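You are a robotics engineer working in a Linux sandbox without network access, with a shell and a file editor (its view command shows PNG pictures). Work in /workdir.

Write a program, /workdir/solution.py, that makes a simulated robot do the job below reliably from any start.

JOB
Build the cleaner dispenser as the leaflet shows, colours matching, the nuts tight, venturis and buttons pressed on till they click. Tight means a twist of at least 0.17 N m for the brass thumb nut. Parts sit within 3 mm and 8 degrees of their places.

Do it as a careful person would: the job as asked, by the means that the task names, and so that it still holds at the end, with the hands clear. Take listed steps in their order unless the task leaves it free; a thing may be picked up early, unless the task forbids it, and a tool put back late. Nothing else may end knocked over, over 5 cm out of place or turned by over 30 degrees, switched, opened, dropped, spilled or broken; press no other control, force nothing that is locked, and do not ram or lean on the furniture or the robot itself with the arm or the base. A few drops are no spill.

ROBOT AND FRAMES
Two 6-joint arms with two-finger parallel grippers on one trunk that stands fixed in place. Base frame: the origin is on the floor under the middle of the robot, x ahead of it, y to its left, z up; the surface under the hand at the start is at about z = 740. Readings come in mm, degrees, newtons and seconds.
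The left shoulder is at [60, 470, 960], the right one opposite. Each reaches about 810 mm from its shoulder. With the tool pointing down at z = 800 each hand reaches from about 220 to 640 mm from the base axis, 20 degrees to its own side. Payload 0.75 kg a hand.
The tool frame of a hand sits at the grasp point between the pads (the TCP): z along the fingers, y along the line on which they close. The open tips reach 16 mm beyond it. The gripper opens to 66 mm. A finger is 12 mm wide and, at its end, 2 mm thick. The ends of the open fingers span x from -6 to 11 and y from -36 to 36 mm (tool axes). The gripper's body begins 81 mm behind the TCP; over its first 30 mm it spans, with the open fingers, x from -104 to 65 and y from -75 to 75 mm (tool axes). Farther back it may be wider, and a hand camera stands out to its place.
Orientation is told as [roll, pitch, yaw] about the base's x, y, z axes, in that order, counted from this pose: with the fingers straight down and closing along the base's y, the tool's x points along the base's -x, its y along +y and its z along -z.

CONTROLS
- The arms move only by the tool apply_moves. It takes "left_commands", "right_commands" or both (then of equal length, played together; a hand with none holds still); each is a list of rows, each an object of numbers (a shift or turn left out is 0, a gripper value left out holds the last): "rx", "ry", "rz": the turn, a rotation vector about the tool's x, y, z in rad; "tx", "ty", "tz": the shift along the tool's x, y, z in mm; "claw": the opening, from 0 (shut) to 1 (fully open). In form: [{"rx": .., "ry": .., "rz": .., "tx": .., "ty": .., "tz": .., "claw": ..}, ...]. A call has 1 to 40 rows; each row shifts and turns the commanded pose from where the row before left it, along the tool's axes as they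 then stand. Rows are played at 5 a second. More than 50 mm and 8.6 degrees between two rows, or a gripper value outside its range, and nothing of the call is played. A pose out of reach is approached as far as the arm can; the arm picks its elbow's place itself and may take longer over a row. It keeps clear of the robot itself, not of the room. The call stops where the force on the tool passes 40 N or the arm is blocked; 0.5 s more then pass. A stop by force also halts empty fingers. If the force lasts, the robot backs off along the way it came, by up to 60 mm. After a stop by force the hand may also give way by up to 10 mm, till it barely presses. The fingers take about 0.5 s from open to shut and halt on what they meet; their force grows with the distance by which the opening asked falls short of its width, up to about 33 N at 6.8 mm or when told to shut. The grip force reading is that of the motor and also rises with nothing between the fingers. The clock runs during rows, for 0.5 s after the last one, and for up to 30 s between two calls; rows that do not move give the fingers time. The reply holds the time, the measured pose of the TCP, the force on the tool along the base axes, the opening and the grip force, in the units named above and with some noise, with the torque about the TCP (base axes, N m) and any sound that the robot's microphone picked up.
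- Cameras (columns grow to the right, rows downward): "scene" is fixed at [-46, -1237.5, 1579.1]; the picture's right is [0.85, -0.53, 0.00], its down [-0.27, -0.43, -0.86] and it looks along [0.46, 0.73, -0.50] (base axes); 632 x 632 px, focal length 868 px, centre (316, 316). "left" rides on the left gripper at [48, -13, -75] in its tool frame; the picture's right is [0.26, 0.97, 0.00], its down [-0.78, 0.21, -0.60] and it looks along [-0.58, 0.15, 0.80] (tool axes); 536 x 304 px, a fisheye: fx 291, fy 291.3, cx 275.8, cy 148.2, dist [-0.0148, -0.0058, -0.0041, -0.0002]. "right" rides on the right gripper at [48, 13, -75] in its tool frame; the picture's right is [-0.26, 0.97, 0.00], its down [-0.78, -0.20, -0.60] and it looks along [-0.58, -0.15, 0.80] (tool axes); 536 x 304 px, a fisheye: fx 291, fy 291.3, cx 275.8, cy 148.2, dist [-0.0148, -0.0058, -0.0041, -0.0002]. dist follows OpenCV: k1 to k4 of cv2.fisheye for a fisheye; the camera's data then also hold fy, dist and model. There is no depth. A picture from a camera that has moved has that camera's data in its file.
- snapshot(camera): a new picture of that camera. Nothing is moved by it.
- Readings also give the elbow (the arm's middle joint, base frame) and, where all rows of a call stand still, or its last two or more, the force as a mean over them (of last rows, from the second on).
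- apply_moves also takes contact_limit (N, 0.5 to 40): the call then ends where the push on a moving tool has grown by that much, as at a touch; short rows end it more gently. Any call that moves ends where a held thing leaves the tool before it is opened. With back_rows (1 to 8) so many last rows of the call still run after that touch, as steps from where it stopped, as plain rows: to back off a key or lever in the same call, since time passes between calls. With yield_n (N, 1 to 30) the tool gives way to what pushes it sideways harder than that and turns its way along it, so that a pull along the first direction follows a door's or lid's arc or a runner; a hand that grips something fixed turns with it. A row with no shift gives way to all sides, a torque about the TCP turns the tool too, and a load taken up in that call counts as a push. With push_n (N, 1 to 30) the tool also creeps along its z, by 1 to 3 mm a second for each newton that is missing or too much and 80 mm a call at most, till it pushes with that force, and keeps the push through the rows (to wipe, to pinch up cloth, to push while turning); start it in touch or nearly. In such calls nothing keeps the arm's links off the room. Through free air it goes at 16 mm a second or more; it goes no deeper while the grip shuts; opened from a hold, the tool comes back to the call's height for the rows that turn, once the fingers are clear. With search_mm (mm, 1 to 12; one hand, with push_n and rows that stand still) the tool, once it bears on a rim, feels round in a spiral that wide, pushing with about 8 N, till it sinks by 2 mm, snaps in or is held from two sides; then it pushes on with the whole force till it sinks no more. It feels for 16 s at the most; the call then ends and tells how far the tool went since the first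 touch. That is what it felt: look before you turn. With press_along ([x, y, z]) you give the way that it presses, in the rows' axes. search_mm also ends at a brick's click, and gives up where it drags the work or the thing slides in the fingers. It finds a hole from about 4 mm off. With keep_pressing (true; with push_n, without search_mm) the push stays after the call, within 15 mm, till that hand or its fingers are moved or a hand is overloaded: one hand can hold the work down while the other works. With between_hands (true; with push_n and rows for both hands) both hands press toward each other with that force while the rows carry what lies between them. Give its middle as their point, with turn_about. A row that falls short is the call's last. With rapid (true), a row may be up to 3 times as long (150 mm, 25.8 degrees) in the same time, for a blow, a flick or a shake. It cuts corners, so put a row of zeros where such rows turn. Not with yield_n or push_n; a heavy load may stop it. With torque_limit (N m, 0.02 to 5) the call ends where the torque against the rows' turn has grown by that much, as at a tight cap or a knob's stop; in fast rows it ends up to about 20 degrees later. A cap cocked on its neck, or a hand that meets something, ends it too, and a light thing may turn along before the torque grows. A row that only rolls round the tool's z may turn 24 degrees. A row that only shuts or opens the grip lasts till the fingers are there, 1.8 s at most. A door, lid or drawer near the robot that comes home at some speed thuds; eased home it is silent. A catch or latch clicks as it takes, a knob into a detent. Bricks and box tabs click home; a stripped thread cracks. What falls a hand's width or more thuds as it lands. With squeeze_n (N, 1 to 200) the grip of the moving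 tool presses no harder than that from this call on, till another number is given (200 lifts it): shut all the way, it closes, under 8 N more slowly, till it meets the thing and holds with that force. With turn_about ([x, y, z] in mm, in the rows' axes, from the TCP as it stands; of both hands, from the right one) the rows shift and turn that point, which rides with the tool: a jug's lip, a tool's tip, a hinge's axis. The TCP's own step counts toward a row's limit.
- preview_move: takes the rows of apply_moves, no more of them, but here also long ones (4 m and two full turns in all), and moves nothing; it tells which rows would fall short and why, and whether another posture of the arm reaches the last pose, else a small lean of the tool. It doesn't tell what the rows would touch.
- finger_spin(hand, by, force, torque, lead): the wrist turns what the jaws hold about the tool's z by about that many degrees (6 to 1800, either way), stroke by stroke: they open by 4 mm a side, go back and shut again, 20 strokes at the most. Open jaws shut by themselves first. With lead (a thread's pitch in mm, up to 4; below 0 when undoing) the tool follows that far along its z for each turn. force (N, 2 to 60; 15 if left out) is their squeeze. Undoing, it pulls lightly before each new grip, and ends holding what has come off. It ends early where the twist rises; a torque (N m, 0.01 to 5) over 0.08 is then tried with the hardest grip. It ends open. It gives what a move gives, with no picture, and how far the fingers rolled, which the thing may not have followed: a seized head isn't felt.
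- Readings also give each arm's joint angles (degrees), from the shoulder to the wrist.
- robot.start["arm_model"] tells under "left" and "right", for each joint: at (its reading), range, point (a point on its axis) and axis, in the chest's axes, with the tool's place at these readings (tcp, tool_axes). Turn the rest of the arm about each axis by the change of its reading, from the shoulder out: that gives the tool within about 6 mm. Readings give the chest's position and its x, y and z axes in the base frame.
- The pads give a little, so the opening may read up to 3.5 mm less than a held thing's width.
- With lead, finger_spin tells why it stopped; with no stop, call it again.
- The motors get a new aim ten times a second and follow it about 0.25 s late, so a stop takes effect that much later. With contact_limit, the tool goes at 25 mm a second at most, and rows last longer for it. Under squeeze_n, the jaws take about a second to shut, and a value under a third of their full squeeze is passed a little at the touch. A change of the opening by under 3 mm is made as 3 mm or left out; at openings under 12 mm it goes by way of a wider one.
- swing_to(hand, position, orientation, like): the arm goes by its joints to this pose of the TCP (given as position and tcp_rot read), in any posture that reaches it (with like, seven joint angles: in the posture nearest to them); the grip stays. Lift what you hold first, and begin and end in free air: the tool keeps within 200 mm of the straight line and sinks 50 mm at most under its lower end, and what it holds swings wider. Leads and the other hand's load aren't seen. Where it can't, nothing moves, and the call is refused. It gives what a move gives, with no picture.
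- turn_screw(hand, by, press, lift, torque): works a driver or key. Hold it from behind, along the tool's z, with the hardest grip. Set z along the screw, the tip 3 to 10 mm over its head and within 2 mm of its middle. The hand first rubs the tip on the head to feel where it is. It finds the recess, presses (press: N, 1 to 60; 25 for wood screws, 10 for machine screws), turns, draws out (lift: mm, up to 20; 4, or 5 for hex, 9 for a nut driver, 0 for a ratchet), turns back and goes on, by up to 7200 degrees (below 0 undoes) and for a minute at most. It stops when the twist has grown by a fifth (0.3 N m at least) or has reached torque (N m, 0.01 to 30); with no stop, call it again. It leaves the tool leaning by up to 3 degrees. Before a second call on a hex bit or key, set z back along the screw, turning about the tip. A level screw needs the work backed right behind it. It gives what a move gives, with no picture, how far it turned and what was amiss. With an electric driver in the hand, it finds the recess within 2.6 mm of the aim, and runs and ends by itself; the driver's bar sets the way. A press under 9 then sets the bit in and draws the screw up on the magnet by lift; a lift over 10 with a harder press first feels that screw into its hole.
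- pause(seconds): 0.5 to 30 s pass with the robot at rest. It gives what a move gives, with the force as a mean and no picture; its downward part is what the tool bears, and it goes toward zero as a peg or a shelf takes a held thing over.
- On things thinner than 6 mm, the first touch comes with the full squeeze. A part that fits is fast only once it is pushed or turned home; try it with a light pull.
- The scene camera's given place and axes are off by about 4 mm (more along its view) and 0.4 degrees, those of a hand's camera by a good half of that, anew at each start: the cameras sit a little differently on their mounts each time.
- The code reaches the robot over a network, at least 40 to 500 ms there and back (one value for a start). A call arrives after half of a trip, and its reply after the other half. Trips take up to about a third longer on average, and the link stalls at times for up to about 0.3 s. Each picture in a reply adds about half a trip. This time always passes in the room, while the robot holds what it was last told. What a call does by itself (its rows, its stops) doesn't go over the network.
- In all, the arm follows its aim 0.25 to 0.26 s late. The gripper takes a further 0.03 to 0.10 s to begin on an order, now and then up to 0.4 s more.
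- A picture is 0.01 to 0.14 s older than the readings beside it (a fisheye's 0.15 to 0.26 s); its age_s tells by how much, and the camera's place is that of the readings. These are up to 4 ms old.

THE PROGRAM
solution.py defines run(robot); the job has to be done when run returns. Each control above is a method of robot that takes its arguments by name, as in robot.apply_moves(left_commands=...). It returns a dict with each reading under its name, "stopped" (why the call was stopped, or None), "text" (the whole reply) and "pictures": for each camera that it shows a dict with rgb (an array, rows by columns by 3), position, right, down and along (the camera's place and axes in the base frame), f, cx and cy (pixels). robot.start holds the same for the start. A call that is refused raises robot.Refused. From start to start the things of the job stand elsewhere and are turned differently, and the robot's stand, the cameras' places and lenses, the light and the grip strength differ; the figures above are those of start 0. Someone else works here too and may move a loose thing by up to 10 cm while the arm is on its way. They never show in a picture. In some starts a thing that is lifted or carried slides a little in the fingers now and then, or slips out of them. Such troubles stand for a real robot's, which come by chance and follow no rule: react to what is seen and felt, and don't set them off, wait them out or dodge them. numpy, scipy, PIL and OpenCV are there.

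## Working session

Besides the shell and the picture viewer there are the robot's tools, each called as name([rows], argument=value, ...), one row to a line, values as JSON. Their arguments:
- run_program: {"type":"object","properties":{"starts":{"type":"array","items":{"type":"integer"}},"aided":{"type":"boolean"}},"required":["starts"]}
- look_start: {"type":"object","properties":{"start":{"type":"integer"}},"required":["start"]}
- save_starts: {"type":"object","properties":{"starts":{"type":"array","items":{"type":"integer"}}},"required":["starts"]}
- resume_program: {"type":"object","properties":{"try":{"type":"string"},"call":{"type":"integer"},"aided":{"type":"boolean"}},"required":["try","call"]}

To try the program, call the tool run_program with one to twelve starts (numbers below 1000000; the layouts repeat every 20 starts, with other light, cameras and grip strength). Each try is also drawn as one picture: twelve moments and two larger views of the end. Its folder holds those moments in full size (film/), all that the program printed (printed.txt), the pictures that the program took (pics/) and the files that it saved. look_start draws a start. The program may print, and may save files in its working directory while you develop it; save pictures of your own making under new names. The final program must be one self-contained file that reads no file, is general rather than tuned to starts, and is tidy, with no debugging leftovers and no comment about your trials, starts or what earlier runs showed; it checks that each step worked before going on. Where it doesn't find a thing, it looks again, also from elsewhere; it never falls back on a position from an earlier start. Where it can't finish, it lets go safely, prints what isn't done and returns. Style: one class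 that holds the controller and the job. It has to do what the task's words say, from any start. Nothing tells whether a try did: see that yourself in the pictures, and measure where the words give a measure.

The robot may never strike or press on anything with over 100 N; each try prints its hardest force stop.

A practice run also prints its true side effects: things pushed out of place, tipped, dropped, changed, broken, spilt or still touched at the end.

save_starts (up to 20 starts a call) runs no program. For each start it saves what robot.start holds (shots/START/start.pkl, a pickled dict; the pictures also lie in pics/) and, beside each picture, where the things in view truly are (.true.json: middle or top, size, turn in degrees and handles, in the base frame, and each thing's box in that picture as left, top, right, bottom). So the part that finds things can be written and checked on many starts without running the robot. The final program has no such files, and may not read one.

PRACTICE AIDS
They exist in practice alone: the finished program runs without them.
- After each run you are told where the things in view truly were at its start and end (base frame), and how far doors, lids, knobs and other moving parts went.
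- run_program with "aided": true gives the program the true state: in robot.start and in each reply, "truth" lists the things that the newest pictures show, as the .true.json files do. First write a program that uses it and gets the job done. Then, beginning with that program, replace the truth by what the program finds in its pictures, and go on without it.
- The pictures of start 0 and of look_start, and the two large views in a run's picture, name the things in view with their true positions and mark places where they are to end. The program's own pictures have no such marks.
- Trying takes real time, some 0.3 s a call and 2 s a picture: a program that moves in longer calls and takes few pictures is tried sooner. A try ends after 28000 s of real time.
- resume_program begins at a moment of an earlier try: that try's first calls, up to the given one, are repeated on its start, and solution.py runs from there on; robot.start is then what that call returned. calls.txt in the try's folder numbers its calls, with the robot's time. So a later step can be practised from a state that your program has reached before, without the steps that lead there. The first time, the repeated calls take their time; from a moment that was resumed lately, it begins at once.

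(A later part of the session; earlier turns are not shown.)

```bash
cd /workdir; ls; ls src my; wc -l src/*; cat solution.py; ls runs | tail -5
```

```text
my
pics
runs
shots
solution.py
src
start0
my:
__pycache__
_cls.py
a.png
b.png
ba.py
build.py
cam.py
ch.pkl
ch1.0.pkl
ch1.6.pkl
ch2.2.pkl
dev.py
ed.py
lg.sh
lib.py
masks.pkl
mock.py
models.py
rep.py
scene_0.png
scene_12.png
scene_18.png
scene_6.png
sheet.py
st.py
t1.py
t10.py
t11.py
t12.py
t13.py
t14.py
t15.py
t16.py
t17.py
t18.py
t19.py
t2.py
t20.py
t21.py
t22.py
t23.py
t3.py
t30.py
t31.py
t32.py
t33.py
t4.py
t40.py
t41.py
t42.py
t4b.py
t5.py
t6.py
t7.py
t8.py
t9.py
truth.py
v.py
view.py
whole.py

src:
a_geom.py
b_parts.py
c_vision.py
d_arm.py
d_grasp.py
e_core.py
f_sense.py
g_plan.py
h_handle.py
i_job.py
j_fit.py
k_nut.py
l_build.py
   98 src/a_geom.py
  143 src/b_parts.py
  360 src/c_vision.py
  145 src/d_arm.py
   73 src/d_grasp.py
  129 src/e_core.py
  280 src/f_sense.py
   65 src/g_plan.py
  141 src/h_handle.py
  101 src/i_job.py
  141 src/j_fit.py
   49 src/k_nut.py
   26 src/l_build.py
 1751 total
import sys; sys.path.insert(0,'/workdir/my')
from dev import *
def run(robot):
    J=begin(robot); J.verbose=2
    def height(arm,seat): return J.off_seat(arm.held,seat)[2,3]
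    def builtin(arm,seat,aside):
        down=(J.tool(arm)[:3,:3].T@-UP).tolist()
        r=J.call('apply_moves',**{arm.hand+'_commands':[{'tx':0.0}]*3},push_n=8,search_mm=4,press_along=down)
        J.log('   TEXT',r['text'].split('\n')[0][:300],'||',[l for l in r['text'].split('\n') if 'search' in l or 'felt' in l]); arm.aim=arm.angles
    def own(arm,seat,aside):
        h=height(arm,seat)
        for a in (2,3.5,5):
            pts=[(0,a),(0,-a),(0,0)] if arm.held.kind=='venturi' else [(a*np.cos(t),a*np.sin(t)) for t in np.radians(range(0,361,60))]+[(0,0)]
            J.glide(arm,*[J.over_seat(arm,shift(*np.add(aside,p),0)@seat,h-5) for p in pts],step=2.0 if len(pts)<4 else 6)
            J.log('     wiped',a,J.rel(arm.held))
            if height(arm,seat)<h-2.5: break
    def trials(kind,colour,x,offs,top):
        parts=[t for t in J.things if (t.kind,t.colour)==(kind,colour) and not t.fitted]; arm=J.arm_for(parts[0]); seat=J.seat_for(kind,x)
        J.persist(lambda: J.fetch(arm,parts,seat)); thing=arm.held
        entry=SEATS[kind][1]-seat[2,3]
        seat=inverse(J.chassis.frame)@J.best_release(arm,thing,thing.frame,J.chassis.frame@seat,arm.grasp.width,J.obstacles())[1]
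        J.approach(arm,J.over_seat(arm,seat,entry+9),thing.frame[:3,3])
        for k,aside in enumerate(offs):
            J.check_chassis(J.inspect(arm)); trial=shift(*aside,0)@seat if kind=='venturi' else seat
            J.align(arm,J.over_seat(arm,trial,entry+3),thing.frame[:3,3],0.7)
            trial=shift(*aside,0)@seat; t0=J.robot.t; res=[]; method=(builtin,own)[(k+int(J.robot.start['left_position'][0]))%2]
            for _ in range(8):
                h=height(arm,seat)
                if h<top: break
                J.settle(arm,J.over_seat(arm,trial if h<entry or kind=='venturi' else seat,max(h-9,-1.5)))
                if height(arm,seat)>max(h-9,-1.5)+3.2 and height(arm,seat)>top:
                    h=height(arm,seat); method(arm,seat,aside); res.append((r1(h),r1(height(arm,seat))))
                    if height(arm,seat)>h-2: break
            J.log('TRIAL',kind,arm.grasp.tilt,arm.grasp.width,aside,method.__name__,res,'end',J.rel(thing),'t',round(J.robot.t-t0))
            J.relax(arm); J.glide(arm,J.over_seat(arm,seat,min(entry-4,height(arm,seat)+20)),J.over_seat(arm,seat,entry+9),step=8)
        J.persist(J.install,kind,colour,x)
    def f():
        J.persist(J.get_ready); J.persist(J.draw_chassis_near)
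        for arm in J.arms: J.persist(J.calibrate,arm,CALIBRATION_VIEWS[1:3])
        trials('venturi','white',68.,[(0,1.5),(0,1.5),(0,-1.5),(0,-1.5),(.7,2.3),(.7,2.3)],11)
        for st in STEPS[6:9]: J.persist(J.install,*st)
        trials('cover','black',0.,[(0,0),(0,0),(0,2.5),(0,2.5),(-2.5,-1),(-2.5,-1)],2)
    guarded(J,f)
042_start3
042_start5
042_start6
042_start7
042_start8
```

```bash
cd /workdir; cat src/a_geom.py src/b_parts.py
```

```text
from contextlib import suppress
from itertools import combinations, product
from types import SimpleNamespace

import cv2
import numpy as np
from scipy.spatial import cKDTree
from scipy.spatial.transform import Rotation

TABLE = 740.0
UP = np.array([0.0, 0.0, 1.0])
FINGERS_DOWN = np.diag([-1.0, 1.0, -1.0])
PICTURE_NOISE = [0.12, 0.12, 0.12, 0.06, 0.06, 0.06]


# ---------------------------------------------------------------- poses

def turn(vector):
    return cv2.Rodrigues(np.asarray(vector, float))[0]


def turn_vector(rotation):
    return Rotation.from_matrix(rotation).as_rotvec()


def about_z(degrees):
    return turn(UP * np.radians(degrees))


def pose(rotation, position):
    result = np.eye(4)
    result[:3, :3], result[:3, 3] = rotation, position
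    return result


def shift(x, y, z):
    return pose(np.eye(3), [x, y, z])


def standing(x, y, yaw, z=TABLE):
    return pose(about_z(yaw), [x, y, z])


def inverse(frame):
    return pose(frame[:3, :3].T, -frame[:3, :3].T @ frame[:3, 3])


def carry(frame, points):
    return np.asarray(points, float) @ frame[:3, :3].T + frame[:3, 3]


def twist_pose(twist):
    """The pose of a small shift (mm) and turn (rad)."""
    return pose(turn(twist[3:]), twist[:3])


def pose_twist(frame):
    return np.r_[frame[:3, 3], turn_vector(frame[:3, :3])]


def adjoint(frame):
    """Takes a twist from a frame's own axes and origin to those of its parent."""
    rotation = frame[:3, :3]
    result = np.kron(np.eye(2), rotation)
    result[:3, 3:] = np.cross(frame[:3, 3], rotation.T).T
    return result


def tool_axes(angles):
    return Rotation.from_euler("xyz", angles, degrees=True).as_matrix() @ FINGERS_DOWN


def unit(vector):
    vector = np.asarray(vector, float)
    return vector / (np.linalg.norm(vector, axis=-1, keepdims=True) + 1e-12)


def heading(vector):
    return float(np.degrees(np.arctan2(vector[1], vector[0])))


def wrap(degrees, period=360.0):
    return (degrees + period / 2) % period - period / 2


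def angle_between(a, b):
    return float(np.degrees(np.arccos(np.clip(unit(a) @ unit(b), -1, 1))))


def variances(spread):
    """The covariance of a twist whose parts are unsure by so many mm and degrees."""
    return np.diag(np.r_[spread[:3], np.radians(spread[3:])] ** 2)


def on_table(points):
    return (points[..., 0] > 190) & (points[..., 0] < 770) & (points[..., 1] > -650) & (points[..., 1] < 450)


# ---------------------------------------------------------------- the parts, in mm, standing on z = 0

COLOURS = {
    "table": (112, 134, 148), "steel": (142, 134, 120), "wall": (95, 90, 85), "stud": (190, 185, 175),
    "grey": (66, 64, 62), "hole": (20, 20, 20), "black": (50, 47, 45), "white": (200, 192, 180),
    "brass": (160, 112, 35), "red": (172, 48, 38), "blue": (48, 82, 150), "green": (52, 120, 60),
    "yellow": (205, 155, 30), "purple": (105, 48, 135), "orange": (200, 85, 28), "wire": (150, 148, 142),
    "port": (95, 88, 80), "knurl": (70, 58, 30)}
HUES = {"red": -29, "orange": 0, "yellow": 21, "green": 112, "blue": -175, "purple": -111}
CHANNELS = [(-68.0, "red", "yellow"), (0.0, "blue", "purple"), (68.0, "green", "orange")]
STUDS = (-110.0, 110.0)
VALVE_ROW, LABEL_ROW, VENTURI_ROW = 47.0, -69.9, -8.9
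PLATE_TOP, VALVE_TOP = 9.0, 41.0


def block(colour, x, y, z, drawn=True):
    return np.mean([x, y, z], 1), np.ptp([x, y, z], axis=1) / 2, (0, 0, 0), colour, drawn


def rod(colour, radius, span, at=(0, 0), axis=2, drawn=True):
    return (np.insert(np.array(at, float), axis, np.mean(span)), np.insert([radius * 1.0] * 2, axis, np.ptp(span) / 2),
            np.arange(3) != axis, colour, drawn)


def spot(colour, radius, z, at=(0, 0), layer=1):
    return rod(colour, radius, (z, z + 0.02 * layer), at)


def paint_of(colour):
    """The group of colours that a picture tells apart."""
    return "yellow" if colour in ("brass", "knurl") else colour if colour in HUES else "plain"


def skin_of(centre, half, across, gap):
    """Points on the surface of a piece, about a gap apart."""
    lines = [np.linspace(-1, 1, int(2 * size / gap) + 2) for size in half]
    if not across.any():
        points = np.array(list(product(*lines)))
        return centre + half * points[np.abs(points).max(1) == 1]
    axis = int(np.argmin(across))
    ring = np.linspace(0, 2 * np.pi, max(12, int(6 * half[axis - 1] / gap)), endpoint=False)
    levels = [(1, level) for level in lines[axis]] + [(0.5, -1), (0.5, 1)]
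    return centre + half * np.vstack([np.insert(size * np.c_[np.cos(ring), np.sin(ring)], axis, level, 1) for size, level in levels])


def make_solid(pieces):
    centre, half, across, names, drawn = (np.array(column) for column in zip(*pieces))
    low, high = (centre - half).min(0), (centre + half).max(0)
    across = across.astype(bool)
    shapes = list(zip(centre, half, across))
    skins = [skin_of(*shape, 8 if shape[1][:2].min() > 50 else 4) if shape[1].min() > 0.2 else np.empty((0, 3)) for shape in shapes]
    return SimpleNamespace(centre=centre, half=half, across=across, round=across.any(1), radius=(half * across).max(1),
                           colour=np.array([COLOURS[name] for name in names], float), drawn=drawn,
                           shading=0.0 if "wire" in names else 0.28,
                           low=low, high=high, middle=(low + high) / 2, extent=np.linalg.norm(high - low) / 2,
                           hulls=[(paint_of(name), skin_of(*shape, 45)) for name, shape in zip(names, shapes)],
                           skin=np.vstack(skins))


def chassis_pieces():
    pieces = [block("steel", (-135, 135), (-83, 87), (6, PLATE_TOP), False),
              block("wall", (-135, 135), (84.5, 87), (PLATE_TOP, 30), False),
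              rod("grey", 7.9, (-135.5, 110), (VALVE_ROW, 19), 0), rod("brass", 11, (-151, -135.5), (VALVE_ROW, 19), 0)]
    for x, colour, _ in CHANNELS:
        at = (x, VALVE_ROW)
        pieces += [rod("grey", 19, (PLATE_TOP, VALVE_TOP), at), spot(colour, 18.5, VALVE_TOP, at),
                   spot("grey", 14.6, VALVE_TOP, at, 2), spot("hole", 12.5, VALVE_TOP, at, 3),
                   block(colour, (x - 28.65, x + 28.65), (LABEL_ROW - 9, LABEL_ROW + 9), (PLATE_TOP, PLATE_TOP + 0.05))]
        for (y, gap), side in product(((11.2, 7.6), (-28.7, 6.7)), (-1, 1)):
            pieces.append(block("black", (x + side * gap, x + side * (gap + 3)), (y - 3.25, y + 3.25), (PLATE_TOP, 24)))
    for x in STUDS:
        pieces += [rod("grey", 8.7, (PLATE_TOP, VALVE_TOP), (x, VALVE_ROW)), rod("stud", 2.95, (VALVE_TOP, 60), (x, VALVE_ROW))]
    return pieces


def pieces_of(kind, colour):
    return chassis_pieces() if kind == "chassis" else {
        "venturi": [block(colour, (-9.9, 9.9), (-15.8, 15.8), (0.7, 20)), rod(colour, 8.45, (20, 32)), spot("port", 4.3, 32),
                    rod(colour, 6.95, (15.8, 33.5), (0, 10.5), 1), rod(colour, 5.8, (-47, -15.8), (0, 10.5), 1)],
        "tip": [rod(colour, 3.9, (0, 12)), rod(colour, 7.5, (12.2, 22)), rod(colour, 3.9, (22, 31))],
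        "piston": [rod(colour, 12, (0.5, 18.5)), rod(colour, 4.8, (18.5, 59.3))],
        "seated piston": [spot(colour, 11.5, 21.1), rod(colour, 4.8, (21.1, 59.3))],
        "cover": [block(colour, (-125.8, 125.8), (-25.9, 25.9), (0, 14.5))]
                 + [spot("hole", 5.5, 14.5, (x, 0)) for x, _, _ in CHANNELS] + [spot("hole", 3.45, 14.5, (x, 0)) for x in STUDS],
        "nut": [rod("knurl", 6.5, (0, 4), drawn=False), rod("knurl", 11.9, (4, 13.6), drawn=False), spot(colour, 12, 13.6),
                spot("hole", 3.4, 13.6, layer=2)],
        "spring": [rod(colour, 8.2, (0, 21.5))],
        "button": [rod(colour, 15, (0.5, 8)), rod(colour, 15.35, (8, 16.6))],
        "rack": [block(colour, (-60, 60), (-18, 18), (0, 15))]}[kind]


def lying(degrees, axis, height):
    return pose(turn(np.eye(3)[axis] * np.radians(degrees)), height * UP)


def make_things(first_slot):
    valves = [colour for _, colour, _ in CHANNELS]
    stock = {"chassis": ["steel"], "rack": ["black"], "cover": ["black"], "venturi": ["white"] * 3, "piston": valves,
             "tip": [tip for _, _, tip in CHANNELS], "nut": ["brass"] * 2, "spring": ["wire"] * 3, "button": valves}
    things = [SimpleNamespace(kind=kind, colour=colour, solid=make_solid(pieces_of(kind, colour)), holder=None, frame=None,
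                              last=None, seated=False, fitted=False) for kind, colours in stock.items() for colour in colours]
    for number, thing in enumerate(things):
        thing.slot = first_slot + 6 * number
    return things


ROUND_KINDS = ("tip", "piston", "nut", "spring", "button")
TUMBLED = {
    "venturi": [lying(90, 1, 10), lying(-90, 1, 10)], "tip": [lying(90, 1, 7.5)], "piston": [lying(90, 1, 12)],
    "spring": [lying(90, 1, 8.2)], "button": [lying(90, 1, 15.3), lying(180, 1, 17.5)],
    "nut": [lying(90, 1, 12), lying(180, 1, 14)]}


def table_spread(thing, frame):
    """How unsure the pose of a thing is that has just been found, or let go, on the table."""
    if frame[2, 2] > 0.9:
        return [3, 3, 1 if thing.kind == "tip" else 0.15, 0.1, 0.1, 0.1 if thing.kind in ROUND_KINDS else 5]
    return [3, 3, 1.5, 7, 7, 8]


FINGER_CONTOUR = [(16.92, 19.7, -25), (8.64, 0.37, 17.6), (-1.35, 0, 16.55), (-21.53, 5.54, -40)]
FINGER_HULLS = [
    FINGER_CONTOUR + [(-25, 7, -60), (19.6, 26, -40), (19.6, 5, -39), (10, 12, -70)],
    [(x, y, z) for y in (5, 25) for x, z in ((20, -39), (26, -42), (29.5, -48), (29, -54), (21, -60), (19, -80), (0, -80))]]


# How high each part sits on the chassis, and how high it is when it first meets what takes it.
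SEATS = {"venturi": (8, 23.5), "tip": (29, 40), "piston": (20, 41), "cover": (31.3, 70), "nut": (46, 63),
         "spring": (46.3, 79.5), "button": (68, 79.5)}
TRIAL_SHIFTS = [(0, 0), (0, 0), (0, -0.9), (0, 0.9), (1.3, 0), (-1.3, 0), (0, -1.7), (0, 1.7)]
PRESSING_FORCES = (10, 17, 23, 28, 32, 42)
LEFT_HAND_KINDS = ("venturi", "tip", "rack", "piston")
BUILD_PLACE = (288, -12)
DRAGGING_FORCES = (1.0, 2.5, 4.0, 6.0, 8.0, 11.0)
THREAD_LENGTH = 7.4
NUT_WIDTH = 24.0
LONG_STROKE, SLOW_STROKE = 162.0, 27.0
SNUG, TIGHT, WRIST_FRICTION = 0.17, (0.26, 0.2), 0.11
STEPS = ([("venturi", "white", x) for x, _, _ in CHANNELS] + [("tip", colour, x) for x, _, colour in CHANNELS]
         + [("piston", colour, x) for x, colour, _ in CHANNELS] + [("cover", "black", 0.0)] + [("nut", "brass", x) for x in STUDS]
         + [("spring", "wire", x) for x, _, _ in CHANNELS] + [("button", colour, x) for x, colour, _ in CHANNELS])
```

```bash
cd /workdir; cat src/c_vision.py
```

```text
# ---------------------------------------------------------------- cameras

def make_view(picture):
    """A picture with its lens, ready for measuring."""
    rgb = np.asarray(picture["rgb"], np.float32)
    axes = np.array([picture["right"], picture["down"], picture["along"]], float).T
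    view = SimpleNamespace(
        rgb=cv2.GaussianBlur(rgb, (0, 0), 0.6), size=np.array(rgb.shape[1::-1]), dist=picture.get("dist"),
        focal=np.array([picture["f"], picture.get("fy", picture["f"])], float),
        centre=np.array([picture["cx"], picture["cy"]], float) - 0.5,
        read=pose(Rotation.from_matrix(axes).as_matrix(), picture["position"]),
        hidden=np.zeros(rgb.shape[:2], bool), balance=np.zeros(3))
    return view


def distort(view, angle):
    return angle * (1 + sum(k * angle ** (2 * i + 2) for i, k in enumerate(view.dist)))


def project(view, points):
    points = np.asarray(points, float)
    if view.dist is None:
        return points[..., :2] / np.maximum(points[..., 2:], 1e-6) * view.focal + view.centre
    radius = np.hypot(points[..., 0], points[..., 1]) + 1e-9
    angle = np.minimum(np.arctan2(radius, points[..., 2]), 1.5)
    return points[..., :2] * (distort(view, angle) / radius)[..., None] * view.focal + view.centre


def sight_lines(view, pixels):
    flat = (np.asarray(pixels, float) - view.centre) / view.focal
    radius = np.hypot(flat[..., 0], flat[..., 1]) + 1e-9
    angles = np.linspace(0, 1.5, 600)
    angle = np.arctan(radius) if view.dist is None else np.interp(radius, distort(view, angles), angles)
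    return np.concatenate([flat * (np.sin(angle) / radius)[..., None], np.cos(angle)[..., None]], -1)


def is_shown(view, pixels, border=3):
    inside = np.all((pixels >= border) & (pixels <= view.size - 1 - border), -1)
    at = np.clip(np.round(pixels).astype(int), 0, view.size - 1)
    return inside & ~view.hidden[at[..., 1], at[..., 0]]


def colours_at(image, pixels):
    grid = pixels.reshape(len(pixels), -1, 2).astype(np.float32)
    found = cv2.remap(image, grid, None, cv2.INTER_LINEAR, borderMode=cv2.BORDER_REPLICATE)
    return found.reshape(pixels.shape[:-1] + (3,))


def tone(rgb):
    """Log brightness and two log colour contrasts, which shade hardly changes."""
    rgb = np.maximum(rgb, 0)
    level = rgb.mean(-1, keepdims=True)
    red, green, blue = np.moveaxis(np.log(rgb + 0.15 * level + 6), -1, 0)
    return np.stack([np.log(level[..., 0] + 8), (red - blue) * 0.707, (2 * green - red - blue) * 0.408], -1)


# ---------------------------------------------------------------- solids

def cast(solid, origin, lines):
    """Where lines from one point first meet a solid: distance, piece and normal."""
    offset = (origin - solid.centre)[None]
    reciprocal = 1 / np.where(np.abs(lines) < 1e-9, 1e-9, lines)[:, None]
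    middle, spread = -offset * reciprocal, solid.half[None] * np.abs(reciprocal)
    enter, leave = middle - spread, middle + spread
    enter = np.where(solid.across[None], -np.inf, enter)
    leave = np.where(solid.across[None], np.inf, leave)
    face = enter.argmax(2)
    near, far = enter.max(2), leave.min(2)
    a = lines ** 2 @ solid.across.T + 1e-12
    b = lines @ (offset[0] * solid.across).T
    c = (offset[0] ** 2 * solid.across).sum(1) - solid.radius ** 2
    root = np.sqrt(np.maximum(b * b - a * c, 0))
    on_barrel = solid.round & ((-b - root) / a > near)
    near = np.where(on_barrel, (-b - root) / a, near)
    far = np.where(solid.round, np.minimum(far, (-b + root) / a), far)
    near = np.where((near < far) & (near > 0), near, np.inf)
    piece = near.argmin(1)
    each = np.arange(len(lines))
    distance = near[each, piece]
    radial = (origin + np.minimum(distance, 1e5)[:, None] * lines - solid.centre[piece]) * solid.across[piece]
    flat = -np.eye(3)[face[each, piece]] * np.sign(lines)
    barrel = on_barrel[each, piece]
    return distance, piece * 4 + np.where(barrel, 3, face[each, piece]), np.where(barrel[:, None], unit(radial), flat)


def outline(solid, origin, step):
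    """Points on a solid's edges and contours as seen from a point, an angle of step apart."""
    pieces, spots, tangents = [], [], []
    eye = np.eye(3)
    for index in np.flatnonzero(solid.drawn):
        half, gap = solid.half[index], step * np.linalg.norm(origin - solid.centre[index])
        toward = origin - solid.centre[index]
        lines = []
        if solid.round[index]:
            axis = int(np.argmin(solid.across[index]))
            first, second, radius = (axis + 1) % 3, (axis + 2) % 3, solid.radius[index]
            angles = np.linspace(0, 2 * np.pi, max(8, int(2 * np.pi * radius / gap)), endpoint=False)[:, None]
            for end in (1, -1) if half[axis] > 0.2 else (1 if toward[axis] > 0 else -1,):
                spots.append(np.cos(angles) * eye[first] + np.sin(angles) * eye[second] + end * eye[axis])
                tangents.append(np.cos(angles) * eye[second] - np.sin(angles) * eye[first])
                pieces.append(np.full(len(angles), index))
            away = np.hypot(toward[first], toward[second])
            if away > radius:
                for side in (1, -1):
                    angle = np.arctan2(toward[second], toward[first]) + side * np.arccos(radius / away)
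                    lines.append((np.cos(angle) * eye[first] + np.sin(angle) * eye[second], axis))
        else:
            for axis in range(3):
                first, second = (axis + 1) % 3, (axis + 2) % 3
                for a, b in ((1, 1), (1, -1), (-1, 1), (-1, -1)):
                    facing = a * toward[first] > half[first] or b * toward[second] > half[second]
                    if facing and (half[2] > 0.2 or axis == 2 or (a if first == 2 else b) > 0):
                        lines.append((a * eye[first] + b * eye[second], axis))
        for base, axis in lines:
            count = int(2 * half[axis] / gap + 0.5)
            along = (np.arange(count)[:, None] + 0.5) / max(count, 1) * 2 - 1
            spots.append(base + along * eye[axis])
            tangents.append(np.tile(eye[axis], (count, 1)))
            pieces.append(np.full(count, index))
    return np.concatenate(pieces), np.concatenate(spots), np.concatenate(tangents)


def render(view, bodies, pixels, up):
    """What the pixels should show, given solids and their poses in the camera's frame."""
    lines = sight_lines(view, pixels)
    depth = np.full(len(lines), np.inf)
    label = np.full(len(lines), -1)
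    colour = np.tile(np.array(COLOURS["table"], float), (len(lines), 1))
    for number, (solid, frame) in enumerate(bodies):
        middle = carry(frame, solid.middle)
        near = np.flatnonzero(middle @ middle - np.maximum(lines @ middle, 0) ** 2 < solid.extent ** 2)
        if len(near):
            distance, face, normal = cast(solid, inverse(frame)[:3, 3], lines[near] @ frame[:3, :3])
            front = distance < depth[near]
            light = 0.72 + solid.shading * normal[front] @ (up @ frame[:3, :3])
            near = near[front]
            depth[near], label[near] = distance[front], number * 1000 + face[front]
            colour[near] = solid.colour[face[front] // 4] * light[:, None]
    return depth, label, colour


def edge_points(view, bodies, chosen, up, spacing):
    """The visible edge points of the chosen bodies, with the colours due on their two sides."""
    rows = []
    for number in chosen:
        solid, frame = bodies[number]
        piece, spot, tangent = outline(solid, inverse(frame)[:3, 3], spacing / view.focal[0])
        point = carry(frame, solid.centre[piece] + spot * solid.half[piece])
        rows.append(np.c_[point, tangent @ frame[:3, :3].T, number * 250 + piece, spot])
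    rows = np.vstack(rows)
    rows = rows[(rows[:, 2] > 5) & is_shown(view, project(view, rows[:, :3]))]
    point, pixel = rows[:, :3], project(view, rows[:, :3])
    along = project(view, point + 0.05 * rows[:, 3:6]) - pixel
    normal = unit(along)[:, ::-1] * [1, -1]
    probes = pixel[:, None] + normal[:, None] * np.array([-2.0, -0.2, 0.2, 2.0])[:, None]
    depth, label, colour = render(view, bodies, probes.reshape(-1, 2), up)
    depth, label, colour = depth.reshape(-1, 4), label.reshape(-1, 4), colour.reshape(-1, 4, 3)
    distance = np.linalg.norm(point, axis=1)
    own = (label[:, 1:3] // 4 == rows[:, 6:7]) & (np.abs(depth[:, 1:3] - distance[:, None]) < 3 + 0.02 * distance[:, None])
    due = tone(colour[:, [0, 3]])
    contrast = np.linalg.norm((due[:, 1] - due[:, 0]) * [1, 2, 2], axis=1)
    clean = np.abs(tone(colour[:, 1:3]) - due).max((1, 2)) < 0.2 + 0.15 * contrast
    keep = own.any(1) & (label[:, 1] != label[:, 2]) & (contrast > 0.2) & clean
    return SimpleNamespace(point=point[keep], pixel=pixel[keep], normal=normal[keep], due=due[keep],
                           step=unit(colour[keep, 3] - colour[keep, 0]), open=label[keep][:, [0, 3]] < 0,
                           piece=rows[keep, 6].astype(int), spot=rows[keep, 7:])


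def edge_likeness(view, edges, before, after):
    """How well (0 to 1) the tones found on both sides of each edge point fit those that are due."""
    due, open_side = edges.due[:, None], edges.open[:, None]
    found = np.stack([before, after], 2) - view.balance
    slack = 0.11 + 0.22 * np.linalg.norm(due[..., 1:], axis=-1)
    slack = slack + 0.1 * np.linalg.norm(due[:, :, 0, 1:] - due[:, :, 1, 1:], axis=-1)[..., None]
    hue = np.exp(-0.5 * ((found[..., 1:] - due[..., 1:]) ** 2).sum(-1) / slack ** 2)
    hue = np.where(open_side, 0.3 + 0.7 * hue, hue).prod(-1)
    jump, due_jump = found[:, :, 1] - found[:, :, 0], due[:, :, 1] - due[:, :, 0]
    bright = np.exp(-0.5 * ((jump[..., 0] - due_jump[..., 0]) / (0.3 + 0.45 * np.abs(due_jump[..., 0]))) ** 2)
    weights = np.array([1.0, 4.0, 4.0])
    share = (jump * due_jump) @ weights / (due_jump ** 2 @ weights)
    return hue * bright * np.clip(share * 3, 0, 1)


def best_shifts(view, edges, reach, count):
    """The shifts of the whole outline in the picture that fit best."""
    stride = 2 if reach < 45 else 3
    line = np.arange(-(int(reach) // stride), int(reach) // stride + 1) * stride
    grid = np.stack(np.meshgrid(line, line), -1).reshape(-1, 2)
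    some = slice(None, None, max(1, len(edges.point) // 140))
    edges = SimpleNamespace(**{name: values[some] for name, values in vars(edges).items()})
    places = edges.pixel[:, None] + grid
    tones = tone(view.rgb).astype(np.float32)
    sides = [colours_at(tones, places + side * edges.normal[:, None]) for side in (-2.5, 2.5)]
    likeness = np.where(is_shown(view, places), edge_likeness(view, edges, *sides), 0.1)
    score = likeness.mean(0) * (1 - 0.25 * (grid ** 2).sum(1) / reach ** 2)
    found = []
    for _ in range(count):
        best = grid[score.argmax()]
        if found and score.max() < 0.7 * found[0][1]:
            break
        found.append((best, score.max()))
        score[np.linalg.norm(grid - best, axis=1) < 7] = -1
    return [best for best, _ in found]


def edge_candidates(view, edges, reach):
    """Along each edge point's normal: where the picture has edges, and how well each fits."""
    offsets = np.arange(-reach - 2, reach + 2.1, 0.5)
    places = edges.pixel[:, None] + edges.normal[:, None] * offsets[:, None]
    aside = edges.normal[:, None, ::-1] * [1, -1]
    profile = sum(colours_at(view.rgb, places + k * aside) for k in (-1, 0, 1)) / 3
    level = (profile * edges.step[:, None]).sum(-1)
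    slope = level[:, 2:] - level[:, :-2]
    left, mid, right = slope[:, 2:-4], slope[:, 3:-3], slope[:, 4:-2]
    peak = (mid > left) & (mid >= right) & (mid > 1.2) & is_shown(view, places[:, 4:-4])
    where = offsets[4:-4] + 0.25 * (left - right) / np.minimum(left + right - 2 * mid, -1e-6) * peak
    tones = tone(profile)
    return where, edge_likeness(view, edges, tones[:, :-8], tones[:, 8:]) * peak


def pixel_jacobian(view, points):
    """How pixels move with a twist of the points in the camera's frame."""
    base = project(view, points)
    by_shift = np.stack([(project(view, points + 0.01 * axis) - base) / 0.01 for axis in np.eye(3)], -1)
    return np.concatenate([by_shift, np.cross(points[:, None], by_shift)], -1)


def settle_outline(view, edges_at, prior, twist):
    """Draws an outline onto the picture's edges, from a first twist."""
    weight_of_prior = np.linalg.inv(prior)
    for reach, widths in ((8, (4, 3, 2.2, 1.6)), (5, (2.2, 1.5, 1.1)), (3, (1.2, 0.9, 0.7, 0.7))):
        edges = edges_at(twist_pose(twist))
        if len(edges.point) < 8:
            return None
        where, likeness = edge_candidates(view, edges, reach)
        slopes = np.einsum("ni,nij->nj", edges.normal, pixel_jacobian(view, edges.point))
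        change = np.zeros(6)
        for width in widths:
            miss = where - (slopes @ change)[:, None]
            share = likeness * np.exp(-0.5 * (miss / width) ** 2)
            total = share.sum(1)
            trust = total / (total + 0.1)
            scale = 1 / (max(width, 0.8) ** 2 * max(1.0, np.sqrt(trust.sum() / 12)))
            miss = (share * miss).sum(1) / (total + 1e-9)
            information = scale * slopes.T @ (slopes * trust[:, None])
            pull = scale * slopes.T @ (trust * miss)
            last = np.linalg.solve(information + weight_of_prior, pull - weight_of_prior @ (twist + change))
            change = change + last
        twist = pose_twist(twist_pose(change) @ twist_pose(twist))
    return SimpleNamespace(twist=twist, information=information, pull=pull - information @ last,
                           quality=float(trust.mean()), support=float(trust.sum()), edges=edges, trust=trust,
                           miss=miss + slopes @ (change - last), surprise=float(twist @ weight_of_prior @ twist))


def fit_outline(view, edges_at, prior, tries=2):
    """Finds the twist (camera frame) that lays an outline on the picture; None if it is out of sight."""
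    edges = edges_at(np.eye(4))
    if len(edges.point) < 8:
        return None
    slopes = pixel_jacobian(view, edges.point)
    mean = slopes.mean(0)
    spread = mean @ prior @ mean.T
    reach = min(3 * np.sqrt(np.linalg.eigvalsh(spread)[1]), 75)
    starts = [np.zeros(2)] if reach < 6 else best_shifts(view, edges, reach, tries)
    gain = prior @ mean.T @ np.linalg.inv(spread + np.eye(2))
    results = [settle_outline(view, edges_at, prior, gain @ start) for start in starts]
    results = [result for result in results if result is not None]
    return max(results, key=lambda r: r.quality * r.support ** 0.25 * np.exp(-r.surprise / 200), default=None)


def fit(view, bodies, chosen, up, prior, tries=2):
    """Fits the chosen bodies as one rigid group, the others hiding what they hide."""
    def edges_at(move):
        moved = [(solid, move @ frame if k in chosen else frame) for k, (solid, frame) in enumerate(bodies)]
        return edge_points(view, moved, chosen, up, 4.0)
    return fit_outline(view, edges_at, prior, tries)


def paints_in(view):
    """For each group of colours, the pixels that show it."""
    tones = tone(view.rgb) - view.balance
    warmth, greenness = tones[..., 1] - 0.02, tones[..., 2] - 0.02
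    hue = np.degrees(np.arctan2(greenness, warmth))
    nearest = np.abs(wrap(hue[..., None] - list(HUES.values()))).argmin(-1)
    strength = np.hypot(warmth, greenness)
    paints = {name: (nearest == k) & (strength > (0.42 if name == "blue" else 0.3)) for k, name in enumerate(HUES)}
    plain = (strength < 0.2) & (warmth > -0.11)
    wire = cv2.morphologyEx(plain.astype(np.uint8), cv2.MORPH_CLOSE, np.ones((5, 5), np.uint8)) > 0
    return dict(paints, brass=paints["yellow"], steel=plain, wire=wire,
                white=plain & (tones[..., 0] > 4.5), black=plain & (tones[..., 0] < 4.62))


def silhouette(view, solid, frame, paint=None):
    """The pixels that a solid covers, or those of its pieces of one paint."""
    mask = np.zeros(view.hidden.shape, np.uint8)
    for own, hull in solid.hulls:
        points = carry(frame, hull)
        points = points[points[:, 2] > 5]
        if paint in (None, own) and len(points):
            cv2.fillConvexPoly(mask, cv2.convexHull(np.round(project(view, points) * 4).astype(np.int32)), 1, shift=2)
    return mask


def grown(mask, pixels):
    return cv2.dilate(mask.astype(np.uint8), np.ones((2 * pixels + 1,) * 2, np.uint8)) > 0


def blobs_in(mask, least):
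    """Each patch of a mask, as its own mask and its middle."""
    opened = cv2.morphologyEx(mask.astype(np.uint8), cv2.MORPH_OPEN, np.ones((2, 2), np.uint8))
    count, labels, stats, middles = cv2.connectedComponentsWithStats(opened)
    return [(labels == k, middles[k]) for k in range(1, count) if stats[k, cv2.CC_STAT_AREA] >= least]


def best_overlap(evidence, mask):
    """The shift that lays a mask on the most evidence, and how much that is."""
    left, top, width, height = cv2.boundingRect(mask)
    if not width:
        return np.zeros(2), 0.0
    slack = max(width, height) // 3 + 2
    window = np.pad(evidence, slack)[top:top + height + 2 * slack, left:left + width + 2 * slack]
    _, most, _, at = cv2.minMaxLoc(cv2.matchTemplate(window, np.float32(mask[top:top + height, left:left + width]), cv2.TM_CCORR))
    return np.array(at, float) - slack, most


def finger_points(points, side, opening):
    points = np.array(points, float)
    points[..., 1] = side * (points[..., 1] + opening / 2)
    return points


def finger_edges(view, tool, opening, contour=None):
    """The fingers' own contour, for a pose of the tool in the camera's frame."""
    contour = np.array(FINGER_CONTOUR if contour is None else contour)
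    points, normals = [], []
    for side in (-1, 1):
        corners = carry(tool, finger_points(contour, side, opening))
        for start, end, count in zip(corners, corners[1:], (22, 7, 22)):
            line = start + np.linspace(0.06, 0.94, count)[:, None] * (end - start)
            along = unit(project(view, line + 0.01 * (end - start)) - project(view, line))
            points.append(line)
            normals.append(along[:, ::-1] * [-side, side])
    points, normals = np.vstack(points), np.vstack(normals)
    count = len(points)
    due = tone(np.array([COLOURS["black"], COLOURS["table"]], float))
    return SimpleNamespace(point=points, pixel=project(view, points), normal=normals, due=np.tile(due, (count, 1, 1)),
                           step=np.full((count, 3), 0.577), open=np.tile([False, True], (count, 1)),
                           piece=np.zeros(count, int), spot=np.zeros((count, 3)))


def finger_mask(view, tool, opening):
    mask = np.zeros(view.hidden.shape, np.uint8)
    for side in (-1, 1):
        for hull in FINGER_HULLS:
            corners = carry(tool, finger_points(hull, side, opening))
            between = corners[:, None, None] + np.linspace(0, 0.5, 4)[:, None] * (corners[None] - corners[:, None])[:, :, None]
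            cv2.fillConvexPoly(mask, cv2.convexHull(np.round(project(view, between.reshape(-1, 3))).astype(np.int32)), 1)
    return grown(mask, 2)
```

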